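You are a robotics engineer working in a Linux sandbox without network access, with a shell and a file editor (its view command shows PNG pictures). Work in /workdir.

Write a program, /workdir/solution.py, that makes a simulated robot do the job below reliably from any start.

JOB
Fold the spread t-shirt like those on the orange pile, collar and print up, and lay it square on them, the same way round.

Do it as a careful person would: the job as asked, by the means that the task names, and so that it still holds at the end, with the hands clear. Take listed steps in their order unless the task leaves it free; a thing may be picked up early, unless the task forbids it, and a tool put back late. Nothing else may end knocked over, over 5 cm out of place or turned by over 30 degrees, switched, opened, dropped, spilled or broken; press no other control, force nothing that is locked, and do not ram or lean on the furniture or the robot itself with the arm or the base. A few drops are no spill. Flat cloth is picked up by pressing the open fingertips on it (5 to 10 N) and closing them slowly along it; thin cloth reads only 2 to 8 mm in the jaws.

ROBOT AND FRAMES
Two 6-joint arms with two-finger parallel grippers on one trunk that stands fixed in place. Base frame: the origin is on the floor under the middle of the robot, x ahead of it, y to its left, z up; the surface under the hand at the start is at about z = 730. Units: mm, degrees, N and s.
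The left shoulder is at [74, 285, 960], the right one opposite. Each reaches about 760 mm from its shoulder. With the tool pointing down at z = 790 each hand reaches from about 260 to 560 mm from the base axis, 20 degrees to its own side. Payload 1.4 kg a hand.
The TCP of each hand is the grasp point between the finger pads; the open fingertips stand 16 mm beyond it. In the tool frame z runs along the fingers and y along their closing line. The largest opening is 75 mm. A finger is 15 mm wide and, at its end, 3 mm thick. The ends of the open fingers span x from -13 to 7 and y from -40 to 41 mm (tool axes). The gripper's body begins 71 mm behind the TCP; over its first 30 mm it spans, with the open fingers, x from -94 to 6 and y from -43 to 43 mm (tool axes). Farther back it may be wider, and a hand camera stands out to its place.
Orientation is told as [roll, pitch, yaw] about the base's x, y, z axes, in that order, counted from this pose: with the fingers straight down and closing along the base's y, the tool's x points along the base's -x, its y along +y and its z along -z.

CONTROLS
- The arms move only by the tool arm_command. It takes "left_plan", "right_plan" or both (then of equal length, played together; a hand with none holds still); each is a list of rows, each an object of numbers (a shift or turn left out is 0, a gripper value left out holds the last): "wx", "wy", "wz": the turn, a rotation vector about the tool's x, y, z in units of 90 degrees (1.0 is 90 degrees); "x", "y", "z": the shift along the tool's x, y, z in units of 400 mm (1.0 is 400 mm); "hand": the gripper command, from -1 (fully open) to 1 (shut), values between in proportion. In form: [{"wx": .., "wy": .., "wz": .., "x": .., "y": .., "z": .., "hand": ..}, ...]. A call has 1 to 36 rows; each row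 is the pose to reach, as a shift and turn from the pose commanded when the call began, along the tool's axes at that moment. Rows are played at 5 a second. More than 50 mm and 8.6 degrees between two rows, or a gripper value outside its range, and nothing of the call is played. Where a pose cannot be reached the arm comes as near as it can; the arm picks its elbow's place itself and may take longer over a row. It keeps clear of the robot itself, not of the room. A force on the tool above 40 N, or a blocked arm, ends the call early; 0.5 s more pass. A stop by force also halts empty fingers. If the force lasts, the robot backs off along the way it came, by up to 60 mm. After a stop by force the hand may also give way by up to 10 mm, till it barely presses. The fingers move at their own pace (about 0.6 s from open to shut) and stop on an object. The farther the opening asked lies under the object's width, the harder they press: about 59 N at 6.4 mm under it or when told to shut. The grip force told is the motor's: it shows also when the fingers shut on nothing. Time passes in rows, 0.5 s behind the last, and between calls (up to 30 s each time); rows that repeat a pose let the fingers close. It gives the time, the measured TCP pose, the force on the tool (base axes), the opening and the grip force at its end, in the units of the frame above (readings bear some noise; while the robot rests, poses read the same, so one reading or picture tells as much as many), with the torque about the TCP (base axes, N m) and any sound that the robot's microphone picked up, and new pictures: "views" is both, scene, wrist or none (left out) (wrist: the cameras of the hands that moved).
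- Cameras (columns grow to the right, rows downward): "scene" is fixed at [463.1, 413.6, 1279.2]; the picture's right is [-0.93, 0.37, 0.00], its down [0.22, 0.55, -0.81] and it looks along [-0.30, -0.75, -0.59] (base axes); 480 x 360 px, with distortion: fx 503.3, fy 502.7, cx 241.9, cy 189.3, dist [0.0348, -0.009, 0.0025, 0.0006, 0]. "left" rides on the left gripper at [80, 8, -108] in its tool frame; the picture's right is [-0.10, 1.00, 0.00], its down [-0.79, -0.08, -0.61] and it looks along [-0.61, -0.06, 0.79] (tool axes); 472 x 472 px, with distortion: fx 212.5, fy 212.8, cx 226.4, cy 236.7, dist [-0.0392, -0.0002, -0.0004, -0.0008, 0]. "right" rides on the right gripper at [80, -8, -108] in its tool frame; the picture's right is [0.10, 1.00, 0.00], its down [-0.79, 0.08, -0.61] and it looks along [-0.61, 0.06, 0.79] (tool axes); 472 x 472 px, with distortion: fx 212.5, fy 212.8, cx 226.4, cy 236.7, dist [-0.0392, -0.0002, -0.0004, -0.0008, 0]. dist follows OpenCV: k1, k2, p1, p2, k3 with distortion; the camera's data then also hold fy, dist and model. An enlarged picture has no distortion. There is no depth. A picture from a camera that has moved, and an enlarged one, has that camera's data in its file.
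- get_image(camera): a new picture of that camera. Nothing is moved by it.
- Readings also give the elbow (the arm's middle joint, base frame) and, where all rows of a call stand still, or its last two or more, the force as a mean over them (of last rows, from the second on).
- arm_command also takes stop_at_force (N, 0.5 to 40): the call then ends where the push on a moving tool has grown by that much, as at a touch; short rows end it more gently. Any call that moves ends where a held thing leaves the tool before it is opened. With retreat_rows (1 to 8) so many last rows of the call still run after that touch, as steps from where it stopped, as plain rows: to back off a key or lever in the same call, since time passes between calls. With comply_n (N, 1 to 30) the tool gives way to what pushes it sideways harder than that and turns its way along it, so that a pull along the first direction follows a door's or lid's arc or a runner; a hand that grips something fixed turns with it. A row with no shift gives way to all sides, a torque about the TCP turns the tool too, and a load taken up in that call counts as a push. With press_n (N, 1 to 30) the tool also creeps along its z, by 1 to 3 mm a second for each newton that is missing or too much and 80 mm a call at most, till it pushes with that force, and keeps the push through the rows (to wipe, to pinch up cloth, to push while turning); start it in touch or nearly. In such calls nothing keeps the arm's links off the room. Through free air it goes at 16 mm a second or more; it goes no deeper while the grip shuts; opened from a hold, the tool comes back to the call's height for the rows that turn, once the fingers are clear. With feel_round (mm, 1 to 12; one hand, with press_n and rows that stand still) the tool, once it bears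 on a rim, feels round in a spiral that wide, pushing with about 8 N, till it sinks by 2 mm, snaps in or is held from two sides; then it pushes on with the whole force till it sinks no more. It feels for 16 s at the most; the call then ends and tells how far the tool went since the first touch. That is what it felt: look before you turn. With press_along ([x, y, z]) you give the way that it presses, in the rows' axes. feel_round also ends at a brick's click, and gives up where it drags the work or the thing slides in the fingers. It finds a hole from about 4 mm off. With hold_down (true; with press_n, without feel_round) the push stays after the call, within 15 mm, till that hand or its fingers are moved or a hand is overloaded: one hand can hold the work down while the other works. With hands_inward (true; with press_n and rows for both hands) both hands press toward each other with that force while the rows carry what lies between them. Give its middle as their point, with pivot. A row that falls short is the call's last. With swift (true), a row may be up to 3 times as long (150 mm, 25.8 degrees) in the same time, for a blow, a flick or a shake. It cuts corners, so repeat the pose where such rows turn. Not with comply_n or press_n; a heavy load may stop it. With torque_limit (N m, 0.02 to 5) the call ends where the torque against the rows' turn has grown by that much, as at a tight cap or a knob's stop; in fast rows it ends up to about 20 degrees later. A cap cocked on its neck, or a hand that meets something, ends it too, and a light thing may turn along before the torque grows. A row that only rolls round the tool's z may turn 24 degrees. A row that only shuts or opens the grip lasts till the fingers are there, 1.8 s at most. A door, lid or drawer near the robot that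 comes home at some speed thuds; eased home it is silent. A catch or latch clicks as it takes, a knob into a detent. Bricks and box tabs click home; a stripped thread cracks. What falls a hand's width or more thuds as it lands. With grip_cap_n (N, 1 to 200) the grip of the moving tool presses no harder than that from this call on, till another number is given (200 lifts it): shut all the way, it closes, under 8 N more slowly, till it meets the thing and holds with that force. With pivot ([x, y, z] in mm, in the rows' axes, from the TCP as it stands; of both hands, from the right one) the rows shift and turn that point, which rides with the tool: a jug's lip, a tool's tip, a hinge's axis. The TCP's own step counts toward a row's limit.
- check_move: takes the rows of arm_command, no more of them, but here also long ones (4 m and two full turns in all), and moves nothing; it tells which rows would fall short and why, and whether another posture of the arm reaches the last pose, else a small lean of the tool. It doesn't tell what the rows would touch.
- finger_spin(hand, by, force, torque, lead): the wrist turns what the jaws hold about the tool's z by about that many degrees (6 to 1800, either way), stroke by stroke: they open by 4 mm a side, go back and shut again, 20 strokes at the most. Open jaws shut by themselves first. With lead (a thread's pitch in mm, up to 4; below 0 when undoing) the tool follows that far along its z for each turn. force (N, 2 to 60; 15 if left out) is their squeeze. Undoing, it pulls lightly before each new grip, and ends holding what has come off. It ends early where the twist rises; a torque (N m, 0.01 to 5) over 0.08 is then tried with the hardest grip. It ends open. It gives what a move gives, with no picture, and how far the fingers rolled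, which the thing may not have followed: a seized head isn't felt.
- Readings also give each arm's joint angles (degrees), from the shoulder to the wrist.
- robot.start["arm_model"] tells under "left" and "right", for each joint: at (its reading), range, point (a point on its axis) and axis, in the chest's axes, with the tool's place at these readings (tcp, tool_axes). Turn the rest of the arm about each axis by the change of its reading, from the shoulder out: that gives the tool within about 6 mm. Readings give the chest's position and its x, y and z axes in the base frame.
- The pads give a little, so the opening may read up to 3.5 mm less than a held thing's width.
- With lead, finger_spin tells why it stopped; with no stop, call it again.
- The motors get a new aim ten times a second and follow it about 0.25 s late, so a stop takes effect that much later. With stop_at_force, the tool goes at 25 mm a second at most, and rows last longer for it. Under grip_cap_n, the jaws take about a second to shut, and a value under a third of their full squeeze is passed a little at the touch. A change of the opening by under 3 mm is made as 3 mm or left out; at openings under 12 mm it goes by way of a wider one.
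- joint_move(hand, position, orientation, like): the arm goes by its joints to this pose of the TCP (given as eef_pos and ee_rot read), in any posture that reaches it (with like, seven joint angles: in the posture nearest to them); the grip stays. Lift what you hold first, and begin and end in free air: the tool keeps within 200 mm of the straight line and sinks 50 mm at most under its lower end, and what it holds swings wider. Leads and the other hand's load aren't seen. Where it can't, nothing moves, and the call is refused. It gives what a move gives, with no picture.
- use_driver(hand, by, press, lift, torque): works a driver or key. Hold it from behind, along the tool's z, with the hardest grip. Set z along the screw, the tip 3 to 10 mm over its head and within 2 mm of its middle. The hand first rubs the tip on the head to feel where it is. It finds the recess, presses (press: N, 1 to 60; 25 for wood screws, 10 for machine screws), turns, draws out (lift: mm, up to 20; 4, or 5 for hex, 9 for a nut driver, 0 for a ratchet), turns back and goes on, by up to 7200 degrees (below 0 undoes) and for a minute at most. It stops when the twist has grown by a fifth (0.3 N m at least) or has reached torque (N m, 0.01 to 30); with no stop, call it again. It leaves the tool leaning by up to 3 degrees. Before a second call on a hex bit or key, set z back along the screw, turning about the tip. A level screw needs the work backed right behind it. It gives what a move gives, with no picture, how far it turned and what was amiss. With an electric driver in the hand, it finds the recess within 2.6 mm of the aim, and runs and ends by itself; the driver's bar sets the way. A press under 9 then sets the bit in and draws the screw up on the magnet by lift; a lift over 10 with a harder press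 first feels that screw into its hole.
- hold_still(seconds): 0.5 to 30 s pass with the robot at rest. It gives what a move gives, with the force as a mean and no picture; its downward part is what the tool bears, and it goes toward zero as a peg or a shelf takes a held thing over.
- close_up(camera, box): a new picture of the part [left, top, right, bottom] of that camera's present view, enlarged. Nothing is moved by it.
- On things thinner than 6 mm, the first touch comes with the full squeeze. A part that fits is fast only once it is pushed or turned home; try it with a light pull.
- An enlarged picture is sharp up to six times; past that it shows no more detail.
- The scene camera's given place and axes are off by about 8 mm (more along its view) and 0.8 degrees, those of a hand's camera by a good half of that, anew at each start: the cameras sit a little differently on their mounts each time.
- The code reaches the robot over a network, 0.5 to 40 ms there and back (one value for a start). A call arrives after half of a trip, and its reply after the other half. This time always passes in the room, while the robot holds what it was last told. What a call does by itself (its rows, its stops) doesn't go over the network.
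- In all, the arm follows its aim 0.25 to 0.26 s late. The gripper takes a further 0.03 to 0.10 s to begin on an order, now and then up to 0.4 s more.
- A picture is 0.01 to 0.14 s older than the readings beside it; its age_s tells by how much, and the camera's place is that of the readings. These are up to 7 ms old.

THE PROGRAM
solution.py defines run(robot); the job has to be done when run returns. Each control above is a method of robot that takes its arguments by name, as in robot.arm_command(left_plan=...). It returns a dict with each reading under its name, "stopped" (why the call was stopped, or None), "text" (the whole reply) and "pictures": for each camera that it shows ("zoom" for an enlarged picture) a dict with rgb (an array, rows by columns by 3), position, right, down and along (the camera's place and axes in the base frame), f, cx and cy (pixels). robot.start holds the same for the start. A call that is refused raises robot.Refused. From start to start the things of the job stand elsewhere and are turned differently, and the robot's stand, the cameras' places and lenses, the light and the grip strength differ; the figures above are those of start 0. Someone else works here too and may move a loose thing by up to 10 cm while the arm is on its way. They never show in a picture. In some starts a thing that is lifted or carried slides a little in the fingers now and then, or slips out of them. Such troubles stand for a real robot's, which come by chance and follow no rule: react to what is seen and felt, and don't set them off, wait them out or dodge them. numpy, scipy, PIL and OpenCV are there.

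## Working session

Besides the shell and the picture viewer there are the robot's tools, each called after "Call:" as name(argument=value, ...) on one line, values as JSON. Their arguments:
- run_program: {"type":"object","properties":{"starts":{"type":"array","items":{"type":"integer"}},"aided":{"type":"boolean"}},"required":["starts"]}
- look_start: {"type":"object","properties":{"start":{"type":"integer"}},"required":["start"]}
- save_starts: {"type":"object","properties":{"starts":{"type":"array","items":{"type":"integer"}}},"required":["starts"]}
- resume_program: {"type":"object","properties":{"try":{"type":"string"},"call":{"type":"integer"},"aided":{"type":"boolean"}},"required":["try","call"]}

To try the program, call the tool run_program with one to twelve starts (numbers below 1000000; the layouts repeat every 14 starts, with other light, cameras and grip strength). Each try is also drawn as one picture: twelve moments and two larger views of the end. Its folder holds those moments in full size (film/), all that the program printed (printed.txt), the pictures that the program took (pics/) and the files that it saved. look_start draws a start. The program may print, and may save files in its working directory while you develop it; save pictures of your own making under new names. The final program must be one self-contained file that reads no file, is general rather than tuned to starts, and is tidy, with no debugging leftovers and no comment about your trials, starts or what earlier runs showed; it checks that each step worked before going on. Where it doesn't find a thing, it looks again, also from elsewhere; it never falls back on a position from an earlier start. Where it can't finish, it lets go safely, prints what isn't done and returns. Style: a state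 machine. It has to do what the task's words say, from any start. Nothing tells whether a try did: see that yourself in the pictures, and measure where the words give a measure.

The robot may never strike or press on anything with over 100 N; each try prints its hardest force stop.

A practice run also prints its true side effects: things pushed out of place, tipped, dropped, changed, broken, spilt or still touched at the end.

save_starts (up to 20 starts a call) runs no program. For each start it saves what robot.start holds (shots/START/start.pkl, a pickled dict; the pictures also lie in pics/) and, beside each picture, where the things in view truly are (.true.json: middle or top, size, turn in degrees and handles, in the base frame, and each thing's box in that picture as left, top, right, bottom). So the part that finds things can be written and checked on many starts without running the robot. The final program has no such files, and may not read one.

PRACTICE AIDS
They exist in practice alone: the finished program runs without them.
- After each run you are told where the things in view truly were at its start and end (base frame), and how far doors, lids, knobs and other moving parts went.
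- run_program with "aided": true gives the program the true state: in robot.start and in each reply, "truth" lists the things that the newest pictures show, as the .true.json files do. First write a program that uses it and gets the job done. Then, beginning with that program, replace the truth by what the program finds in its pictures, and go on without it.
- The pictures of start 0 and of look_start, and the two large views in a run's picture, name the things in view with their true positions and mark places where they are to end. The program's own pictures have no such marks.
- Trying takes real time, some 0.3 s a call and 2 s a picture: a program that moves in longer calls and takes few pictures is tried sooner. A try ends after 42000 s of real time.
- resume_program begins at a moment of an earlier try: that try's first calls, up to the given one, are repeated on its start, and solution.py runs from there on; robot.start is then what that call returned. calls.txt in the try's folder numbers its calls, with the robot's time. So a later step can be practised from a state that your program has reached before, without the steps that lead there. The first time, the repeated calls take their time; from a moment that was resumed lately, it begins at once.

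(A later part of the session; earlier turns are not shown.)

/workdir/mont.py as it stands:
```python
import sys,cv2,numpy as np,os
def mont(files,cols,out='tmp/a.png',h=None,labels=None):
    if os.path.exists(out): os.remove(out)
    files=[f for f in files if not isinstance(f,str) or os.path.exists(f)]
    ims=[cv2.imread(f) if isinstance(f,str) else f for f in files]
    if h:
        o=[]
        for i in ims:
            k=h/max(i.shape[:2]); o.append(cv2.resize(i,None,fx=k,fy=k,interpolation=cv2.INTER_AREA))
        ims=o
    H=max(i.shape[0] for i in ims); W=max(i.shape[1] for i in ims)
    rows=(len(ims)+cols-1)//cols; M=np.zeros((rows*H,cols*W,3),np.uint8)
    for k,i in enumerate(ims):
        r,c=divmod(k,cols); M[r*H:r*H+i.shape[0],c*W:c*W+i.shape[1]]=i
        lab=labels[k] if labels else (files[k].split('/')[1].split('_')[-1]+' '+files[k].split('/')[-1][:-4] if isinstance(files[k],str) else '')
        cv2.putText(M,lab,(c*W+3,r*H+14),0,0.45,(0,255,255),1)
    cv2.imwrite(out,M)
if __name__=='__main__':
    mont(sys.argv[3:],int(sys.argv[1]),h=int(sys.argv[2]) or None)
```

View /workdir/tmp/a.png

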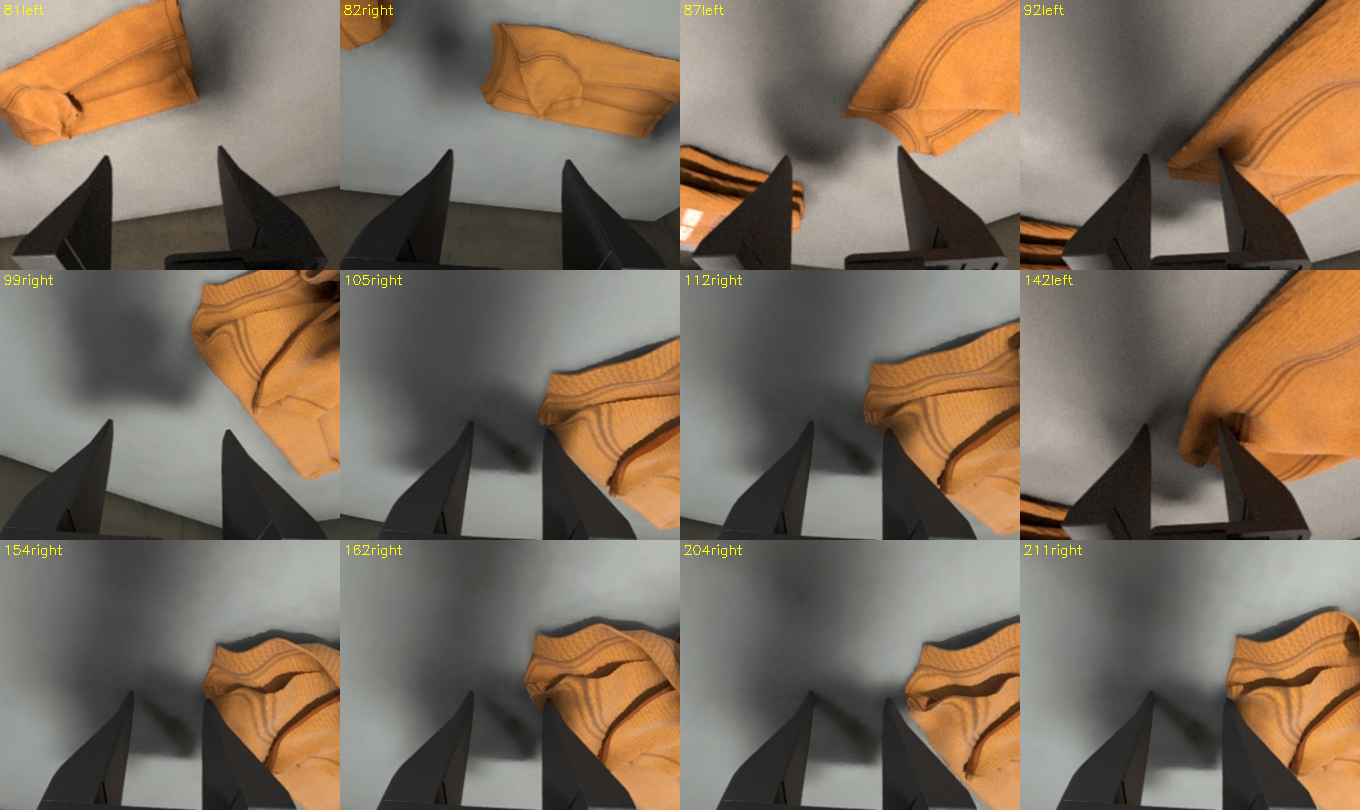

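```bash
cd /workdir && cat off.py; cat t73.py | head -40; sed -n 60,133p p3_vision.py; sed -n '/^def fit/,$p' p3_vision.py
```

```text
"""Offline views of clean tries, with the calibration rebuilt from their survey pictures."""
import os,glob,json,pickle,numpy as np,cv2
from core import *
np.set_printoptions(precision=1,suppress=True,linewidth=200)
ST=pickle.load(open('/workdir/shots/0/start.pkl','rb'))
def mounts(st):
    out={}
    for side in SIDES:
        a=Arm(side,st); p,R=a.reading; pic=st['pictures'][side]
        out[side]=R.T@(np.array(pic['position'])-p),R.T@np.array([pic['right'],pic['down'],pic['along']]).T
    return out
M=mounts(ST)
class Try:
    def __init__(s,run,start):
        s.d=f'/workdir/runs/{run}_start{start}'; s.arms={h:Arm(h,ST) for h in SIDES}; s.files=sorted(glob.glob(s.d+'/pics/*.png'))
        cache=s.d+'/errors_off.pkl'
        if not os.path.exists(cache):
            views=[s.view(f) for f in s.files[:10]]
            pose=search(views[3:6],mirrored(PATTERN),CLOTH,range(-180,180,6))[0]
            shirt=fit(spread_shape,pose,[40,40,10],views[3:6],rough=20.0)[0]
            _,errors,agree=fit(spread_shape,shirt,[40,40,10],views,learn=True)
            pickle.dump({a.side:e for a,e in errors.items()},open(cache,'wb'))
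        for h,e in pickle.load(open(cache,'rb')).items(): s.arms[h].error=e
    def named(s,cam): return [f for f in s.files if f.endswith(cam+'.png')]
    def view(s,f,opening=75):
        pic=json.load(open(f[:-3]+'json')); pic['rgb']=cv2.imread(f)[...,::-1].copy(); side=f[:-4].split('_')[-1]; arm=s.arms.get(side)
        if arm:
            R=np.array([pic['right'],pic['down'],pic['along']]).T@M[side][1].T; U,_,V=np.linalg.svd(R); R=U@V
            arm.reading=np.array(pic['position'])-R@M[side][0],R; arm.opening=opening
        v=View(pic,arm); v.raw=pic['rgb']; v.tip=arm.tip if arm else None; return v
    def strip(s):
        n=int(s.named('scene')[-1].split('/')[-1][:3])
        vs=[s.view(f'{s.d}/pics/{n-2:03d}_left.png'),s.view(f'{s.d}/pics/{n-1:03d}_right.png'),s.view(f'{s.d}/pics/{n:03d}_scene.png')]
        pile=s.pile()
        for v in vs:
            for z in (TABLE,PILE_TOP): v.ignore(place(pile,(pile[3]/2,0))+SQUARE,z)
        g=np.r_[search(vs,*strip_shape(np.r_[0,0,0,[FOLD]*4]),range(78,103,6))[0],[FOLD]*4]
        return fit(strip_shape,g,[20,20,5,8,8,20,20],vs,rough=20.0)[0]
    def pile(s):
        fs=s.named('right'); vs=[s.view(fs[-10]),s.view(fs[-9])]
        g=find_folded(vs[0],PILE_FORM); return fit(folded_shape,g,[20,20,10,10,10,2],vs)[0]
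if __name__=='__main__':
    for k in range(4):
        m=mounts(pickle.load(open(f'/workdir/shots/{k}/start.pkl','rb'))); print([(m[h][0],turn_of(M[h][1].T@m[h][1])) for h in SIDES])
def bundle(t):
    fs=t.named('right'); vs=[t.view(fs[-8]),t.view(fs[-7])]; pile=t.pile()
    for v in vs:
        for z in (TABLE,PILE_TOP): v.ignore(place(pile,(pile[3]/2,0))+SQUARE,z)
    g=find_folded(vs[0],[DEPTH,WIDTH,CLOTH+12]); return fit(folded_shape,g,[20,20,5,12,8,1],vs,rough=20.0)[0]
# hem fit offline: t73.py RUN starts
import sys
from off import *
from show import draw
from mont import mont
ims=[];lab=[]
for st in sys.argv[2:]:
    t=Try(sys.argv[1],st); sh=t.strip(); top,bottom=(sh[5:7]-sh[3:5])/2
    line=np.r_[place(sh,(0,top)),sh[2]+np.degrees((bottom-top)/LENGTH)]; dr=LENGTH-(HEM_Y-line[1])/heading(line[2])[1]; hem=np.r_[place(line,(LENGTH-dr,0)),line[2]]
    def end(p): return place(p,[(-300,-p[3]),(0,-p[3]),(0,p[3]),(-300,p[3])]),CLOTH+6
    view,half=t.view(t.named('left')[-1],3),sh[[4,6]].mean()
    view.keep_edges(place(hem,[(-120,-half-45),(50,-half-45),(50,half+45),(-120,half+45)]),CLOTH)
    found,_,agree=fit(end,np.r_[hem,half],[15,18,4,3],[view],rough=20.0)
    print(st,'strip',sh,'hem',hem,'found-hem',found-np.r_[hem,half],'agree',agree,len(view.edge))
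    ims.append(draw(view,[end(found)])[:330]); lab.append(st)
mont(ims,4,h=260,labels=lab)
        inner, outer = profile[:, :3].mean(1), profile[:, -2:].mean(1)
        cast = (outer[:, 0] + 3) / (outer[:, 2] + 3)
        tint = profile[..., 0] - np.clip(cast, 0.6, 1.6)[:, None] * profile[..., 2]
        high, low = tint[:, :3].mean(1), tint[:, -2:].mean(1)
        share = np.clip((tint - low[:, None]) / np.maximum(high - low, 1)[:, None], 0, 1)
        offset = steps[0] - 0.25 + 0.5 * share.sum(1)
        fringe = cv2.dilate(np.pad(self.hidden, 1, constant_values=1), np.ones((9, 9), np.uint8))[1:-1, 1:-1]
        good = ((high - low > 15) & (cast < 1.6) & (np.abs(offset) < 2.5) & (outer.sum(1) > 0.4 * inner.sum(1))
                & (fringe[contour[:, 1], contour[:, 0]] == 0))
        return (contour + normal * offset[:, None])[good]

    def rays(self, pixels):
        if len(pixels) == 0:
            return np.zeros((0, 3))
        flat = cv2.undistortPoints(np.asarray(pixels, float).reshape(-1, 1, 2), self.lens, self.distortion)[:, 0]
        return np.c_[flat, np.ones(len(flat))]

    def error(self):
        return self.coupling @ self.arm.error if self.arm else np.zeros(6)

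    def camera(self, error=None):
        error = self.error() if error is None else error
        return self.origin + error[3:], turn(error[:3]) @ self.axes

    def ground(self, rays, z, error=None):
        """Where rays meet the level z."""
        origin, axes = self.camera(error)
        d = rays @ axes.T
        return origin[:2] + d[:, :2] * ((z - origin[2]) / np.minimum(d[:, 2:], -0.02))

    def pixels(self, xy, z):
        """Where points on the level z appear; far off the picture if they are out of view."""
        origin, axes = self.camera()
        d = (np.concatenate([xy, np.full_like(xy[..., :1], z)], axis=-1) - origin) @ axes
        flat = d[..., :2] / np.maximum(d[..., 2:], 1.0)
        r2 = (flat ** 2).sum(-1, keepdims=True)
        k1, k2 = self.distortion[:2]
        pixel = flat * (1 + k1 * r2 + k2 * r2 ** 2) * self.lens.diagonal()[:2] + self.lens[:2, 2]
        pixel[(r2[..., 0] > 3.5) | (d[..., 2] < 1)] = -9
        return pixel.astype(np.float32)

    def sample(self, image, xy, z):
        """The image's values at a grid of points on the level z, and which of them are in sight."""
        pixel = self.pixels(xy, z)
        return tuple(cv2.remap(layer, pixel[..., 0], pixel[..., 1], cv2.INTER_NEAREST)
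                     for layer in (image, 1 - self.hidden))

    def evidence(self, xy, z):
        """1 where the grid shows cloth, -1 where it shows something else, 0 where it is hidden."""
        cloth, seen = self.sample(self.cloth, xy, z)
        return (2.0 * cloth - 1) * seen

    def ignore(self, polygon, z):
        """Forget what lies within or close to a polygon."""
        height, width = self.hidden.shape
        rows, columns = np.mgrid[2:height:4, 2:width:4]
        near = depth_in(polygon, self.ground(self.rays(np.c_[columns.ravel(), rows.ravel()]), z)) > -20
        near = cv2.resize(near.reshape(rows.shape).astype(np.uint8), (width, height), interpolation=cv2.INTER_NEAREST)
        self.hidden |= near
        self.cloth &= 1 - near
        self.edge = self.edge[depth_in(polygon, self.ground(self.edge, z)) <= -20]

    def keep_edges(self, polygon, z):
        """Forget the outline points that lie outside a polygon."""
        self.edge = self.edge[depth_in(polygon, self.ground(self.edge, z)) > 0]

    def border(self, point, outward, z):
        """How far beyond a point the cloth ends in this direction, or None if that is not in sight."""
        steps = np.arange(-45, 45, 0.5)
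        seen = self.evidence(grid(np.r_[point, bearing(outward)], steps, np.array([-6.0, 0.0, 6.0])), z).mean(1)
        ends = [i for i in range(10, len(steps) - 16) if seen[i - 10:i].min() > 0 and seen[i + 3:i + 16].max() < 0
                and seen[i] <= 0]
        return min(steps[ends], key=abs) if ends else None

def fit(shape, guess, spread, views, learn=False, rough=12.0):
    """Fit shape(parameters) -> (polygon, z) to the outlines in the views.

    Each camera may be a little off; with learn, the arms' calibration is fitted too.  Returns
    the parameters, the calibration and each view's share of outline points that agree.
    """
    n = len(guess)
    arms = sorted({view.arm for view in views if view.arm and learn}, key=lambda arm: arm.side)
    column = {arm: n + 6 * len(views) + 12 * k for k, arm in enumerate(arms)}
    prior = np.concatenate([guess, np.zeros(6 * len(views) + 12 * len(arms))])
    weight = np.concatenate([spread] + [view.spread for view in views] + [ARM_SPREAD] * len(arms)) ** -2.0
    x = prior.copy()
    for arm in arms:
        x[column[arm]:column[arm] + 12] = arm.error
    for scale in np.r_[np.geomspace(rough, 1.0, 9), 1.0, 1.0]:
        polygon, z = shape(x[:n])
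        moved = [shape(x[:n] + 0.01 * step) for step in np.eye(n)]
        normal_matrix, slope, agree = np.diag(weight), weight * (x - prior), []
        for k, view in enumerate(views):
            own = slice(n + 6 * k, n + 6 * k + 6)
            shared = slice(column[view.arm], column[view.arm] + 12) if view.arm in column else None
            error = x[own] + (view.coupling @ x[shared] if shared else view.error())
            points = view.ground(view.edge, z, error)
            side, share, normal, distance = nearest_on(polygon, points)
            origin = view.camera(error)[0]
            ray = np.c_[points - origin[:2], np.full(len(points), z - origin[2])]
            lean = (ray[:, :2] * normal).sum(1) / ray[:, 2]
            plane = np.c_[normal, -lean]
            per_pixel = np.linalg.norm(ray, axis=1) * np.linalg.norm(plane, axis=1) / view.lens[0, 0]
            J = np.zeros((len(points), len(x)))
            J[:, own] = np.c_[np.radians(np.cross(ray, plane)), plane]
            if shared:
                J[:, shared] = J[:, own] @ view.coupling
            for i, (other, other_z) in enumerate(moved):
                change = (other - polygon) / 0.01
                change = change[side] * (1 - share) + change[(side + 1) % len(polygon)] * share
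                J[:, i] = lean * (other_z - z) / 0.01 - (change * normal).sum(1)
            near = distance < 25 + 4 * scale
            noise = np.hypot(per_pixel, 0.8)
            w = near / (1 + (distance / noise / scale) ** 2) / (noise * max(1.5, scale)) ** 2
            normal_matrix += J.T @ (J * w[:, None])
            slope += J.T @ (w * distance)
            agree.append(np.sum(distance < 2.5 * noise) / max(near.sum(), 15))
        x -= np.linalg.solve(normal_matrix, slope)
    return x[:n], {arm: x[column[arm]:column[arm] + 12] for arm in arms}, np.array(agree)


def likeness(views, polygon, z, reach=np.inf):
    """How well an outline parts cloth from table in a band along it, within reach of the cameras: 1 at best."""
    low, high = polygon.min(0) - 40, polygon.max(0) + 40
    xy = grid(np.zeros(3), np.arange(low[0], high[0], 7.0), np.arange(low[1], high[1], 7.0))
    depth = depth_in(polygon, xy.reshape(-1, 2)).reshape(xy.shape[:2])
    wanted = np.sign(depth) * ((np.abs(depth) > 10) & (np.abs(depth) < 40))
    votes = np.array([wanted * view.evidence(xy, z) * (np.linalg.norm(xy - view.origin[:2], axis=2) < reach)
                      for view in views])
    return float(np.mean([(side * votes).sum() / max(np.abs(side * votes).sum(), 1) for side in (wanted > 0, wanted < 0)]))


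def mirrored(half, other=None):
    other = half if other is None else other
    return np.vstack([half, other[:0:-1] * [1, -1]])


def folded_half(top, bottom):
    """Half the pattern with its side folded in along a line from v = top (u = 0) to v = bottom (hem)."""
    u = np.interp(top + (bottom - top) * 0.06, PATTERN[2:7, 1], PATTERN[2:7, 0])
    return np.vstack([PATTERN[:4], [(u, top + (bottom - top) * u / LENGTH), (LENGTH, bottom)]])


def spread_shape(p):
    return place(p, mirrored(PATTERN)), CLOTH


def flipped_shape(p):
    """The shirt with the side at negative v folded in."""
    return place(p, mirrored(PATTERN, folded_half(p[3], p[4]))), CLOTH + 1


def strip_shape(p):
    return place(p, mirrored(folded_half(p[5], p[6]), folded_half(p[3], p[4]))), CLOTH + 4


def folded_shape(p):
    """A shirt folded in two: its pose, then its length, its width and the height of its outline."""
    half = np.vstack([folded_half(p[4] / 2, p[4] / 2)[:-1], (p[3], p[4] / 2)])
    return place(p, mirrored(half)), p[5]


def search(views, outline, z, angles, cell=8.0):
    """The pose at which an outline best covers the cloth in the views, and how well (1 at best)."""
    xs, ys = np.arange(0, 950, cell), np.arange(-850, 850, cell)
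    seen = sum(view.evidence(grid(np.zeros(3), xs, ys), z) for view in views)
    seen = np.clip(seen, -1, 1).astype(np.float32)
    centre, size, best = outline.mean(0), int(340 / cell), (-np.inf, None)
    for angle in angles:
        corners = place(np.array([0, 0, angle]), outline - centre) / cell + size
        inside = cv2.fillPoly(np.zeros((2 * size + 1,) * 2, np.uint8), [np.round(corners[:, ::-1]).astype(np.int32)], 1)
        ring = cv2.dilate(inside, np.ones((9, 9), np.uint8)) - inside
        kernel = inside.astype(np.float32) - ring
        score = cv2.filter2D(seen, -1, kernel / np.abs(kernel).sum(), borderType=cv2.BORDER_CONSTANT)
        i, j = np.unravel_index(score.argmax(), score.shape)
        if score[i, j] > best[0]:
            best = score[i, j], np.r_[place(np.array([xs[i], ys[j], angle]), -centre), angle]
    return best[1], best[0]
```

```bash
cd /workdir && ls && cat t86.py
```

```text
__pycache__
build.sh
cal.py
cal2.py
cal3.py
core.py
dev.py
exp.py
final.py
final_solution.py
kin.py
layvar.py
mock.py
mont.py
off.py
p1_head.py
p2_arm.py
p3_vision.py
p4_motion.py
p5_job.py
per.py
pics
rel.py
res.py
res2.py
runs
shots
show.py
solution.py
stage.py
start0
t1.py
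t10.py
t10f.py
t11.py
t12.py
t13.py
t14.py
t15.py
t16.py
t17.py
t18.py
t19.py
t2.py
t20.py
t21.py
t22.py
t23.py
t24.py
t25.py
t26.py
t27.py
t28.py
t29.py
t3.py
t30.py
t31.py
t32.py
t33.py
t34.py
t35.py
t36.py
t37.py
t38.py
t39.py
t4.py
t40.py
t41.py
t42.py
t43.py
t44.py
t45.py
t46.py
t47.py
t48.py
t49.py
t5.py
t50.py
t51.py
t52.py
t53.py
t54.py
t55.py
t56.py
t57.py
t58.py
t59.py
t6.py
t60.py
t61.py
t62.py
t63.py
t64.py
t65.py
t66.py
t67.py
t68.py
t69.py
t7.py
t70.py
t71.py
t72.py
t73.py
t74.py
t75.py
t76.py
t77.py
t78.py
t79.py
t8.py
t80.py
t81.py
t82.py
t83.py
t84.py
t85.py
t86.py
t87.py
t88.py
t89.py
t9.py
t90.py
t91.py
tmp
vis.py
wrap.py
# laid and final views in the pile's frame, clean or aided runs: t86.py RUN [starts]
import sys,glob,json,cv2,numpy as np
from core import *
from t69 import views
from mont import mont
run=sys.argv[1]; ims=[];lab=[]
def crop(v,frame,z,r=0.75):
    us,vs=np.arange(-25,215,r),np.arange(-120,120,r); xy=grid(frame,us,vs)
    px=v.pixels(xy,z); im=cv2.remap(v.raw,px[...,0],px[...,1],cv2.INTER_CUBIC)
    return im[...,::-1].copy()
for d in sorted(glob.glob(f'runs/{run}_start*'),key=lambda d:int(d.split('start')[1])):
    if len(sys.argv)>2 and d.split('start')[1] not in sys.argv[2:]: continue
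    p,b,f=views(d); g=find_folded(p,PILE_FORM); g=fit(folded_shape,g,[20,20,10,10,10,1],[p])[0]
    for v,n in ((b,'laid'),(f,'final')) if len(sys.argv)>2 else ((f,'final'),):
        im=crop(v,g[:3],812)
        P=local(g[:3],folded_shape(g)[0]); q=np.c_[(P[:,1]+120)/.75,(P[:,0]+25)/.75].astype(np.int32)
        cv2.polylines(im,[q],True,(0,255,0),1)
        ims.append(im); lab.append(d[5:].replace('_start',' ')+' '+n)
mont(ims,4,labels=lab)
```

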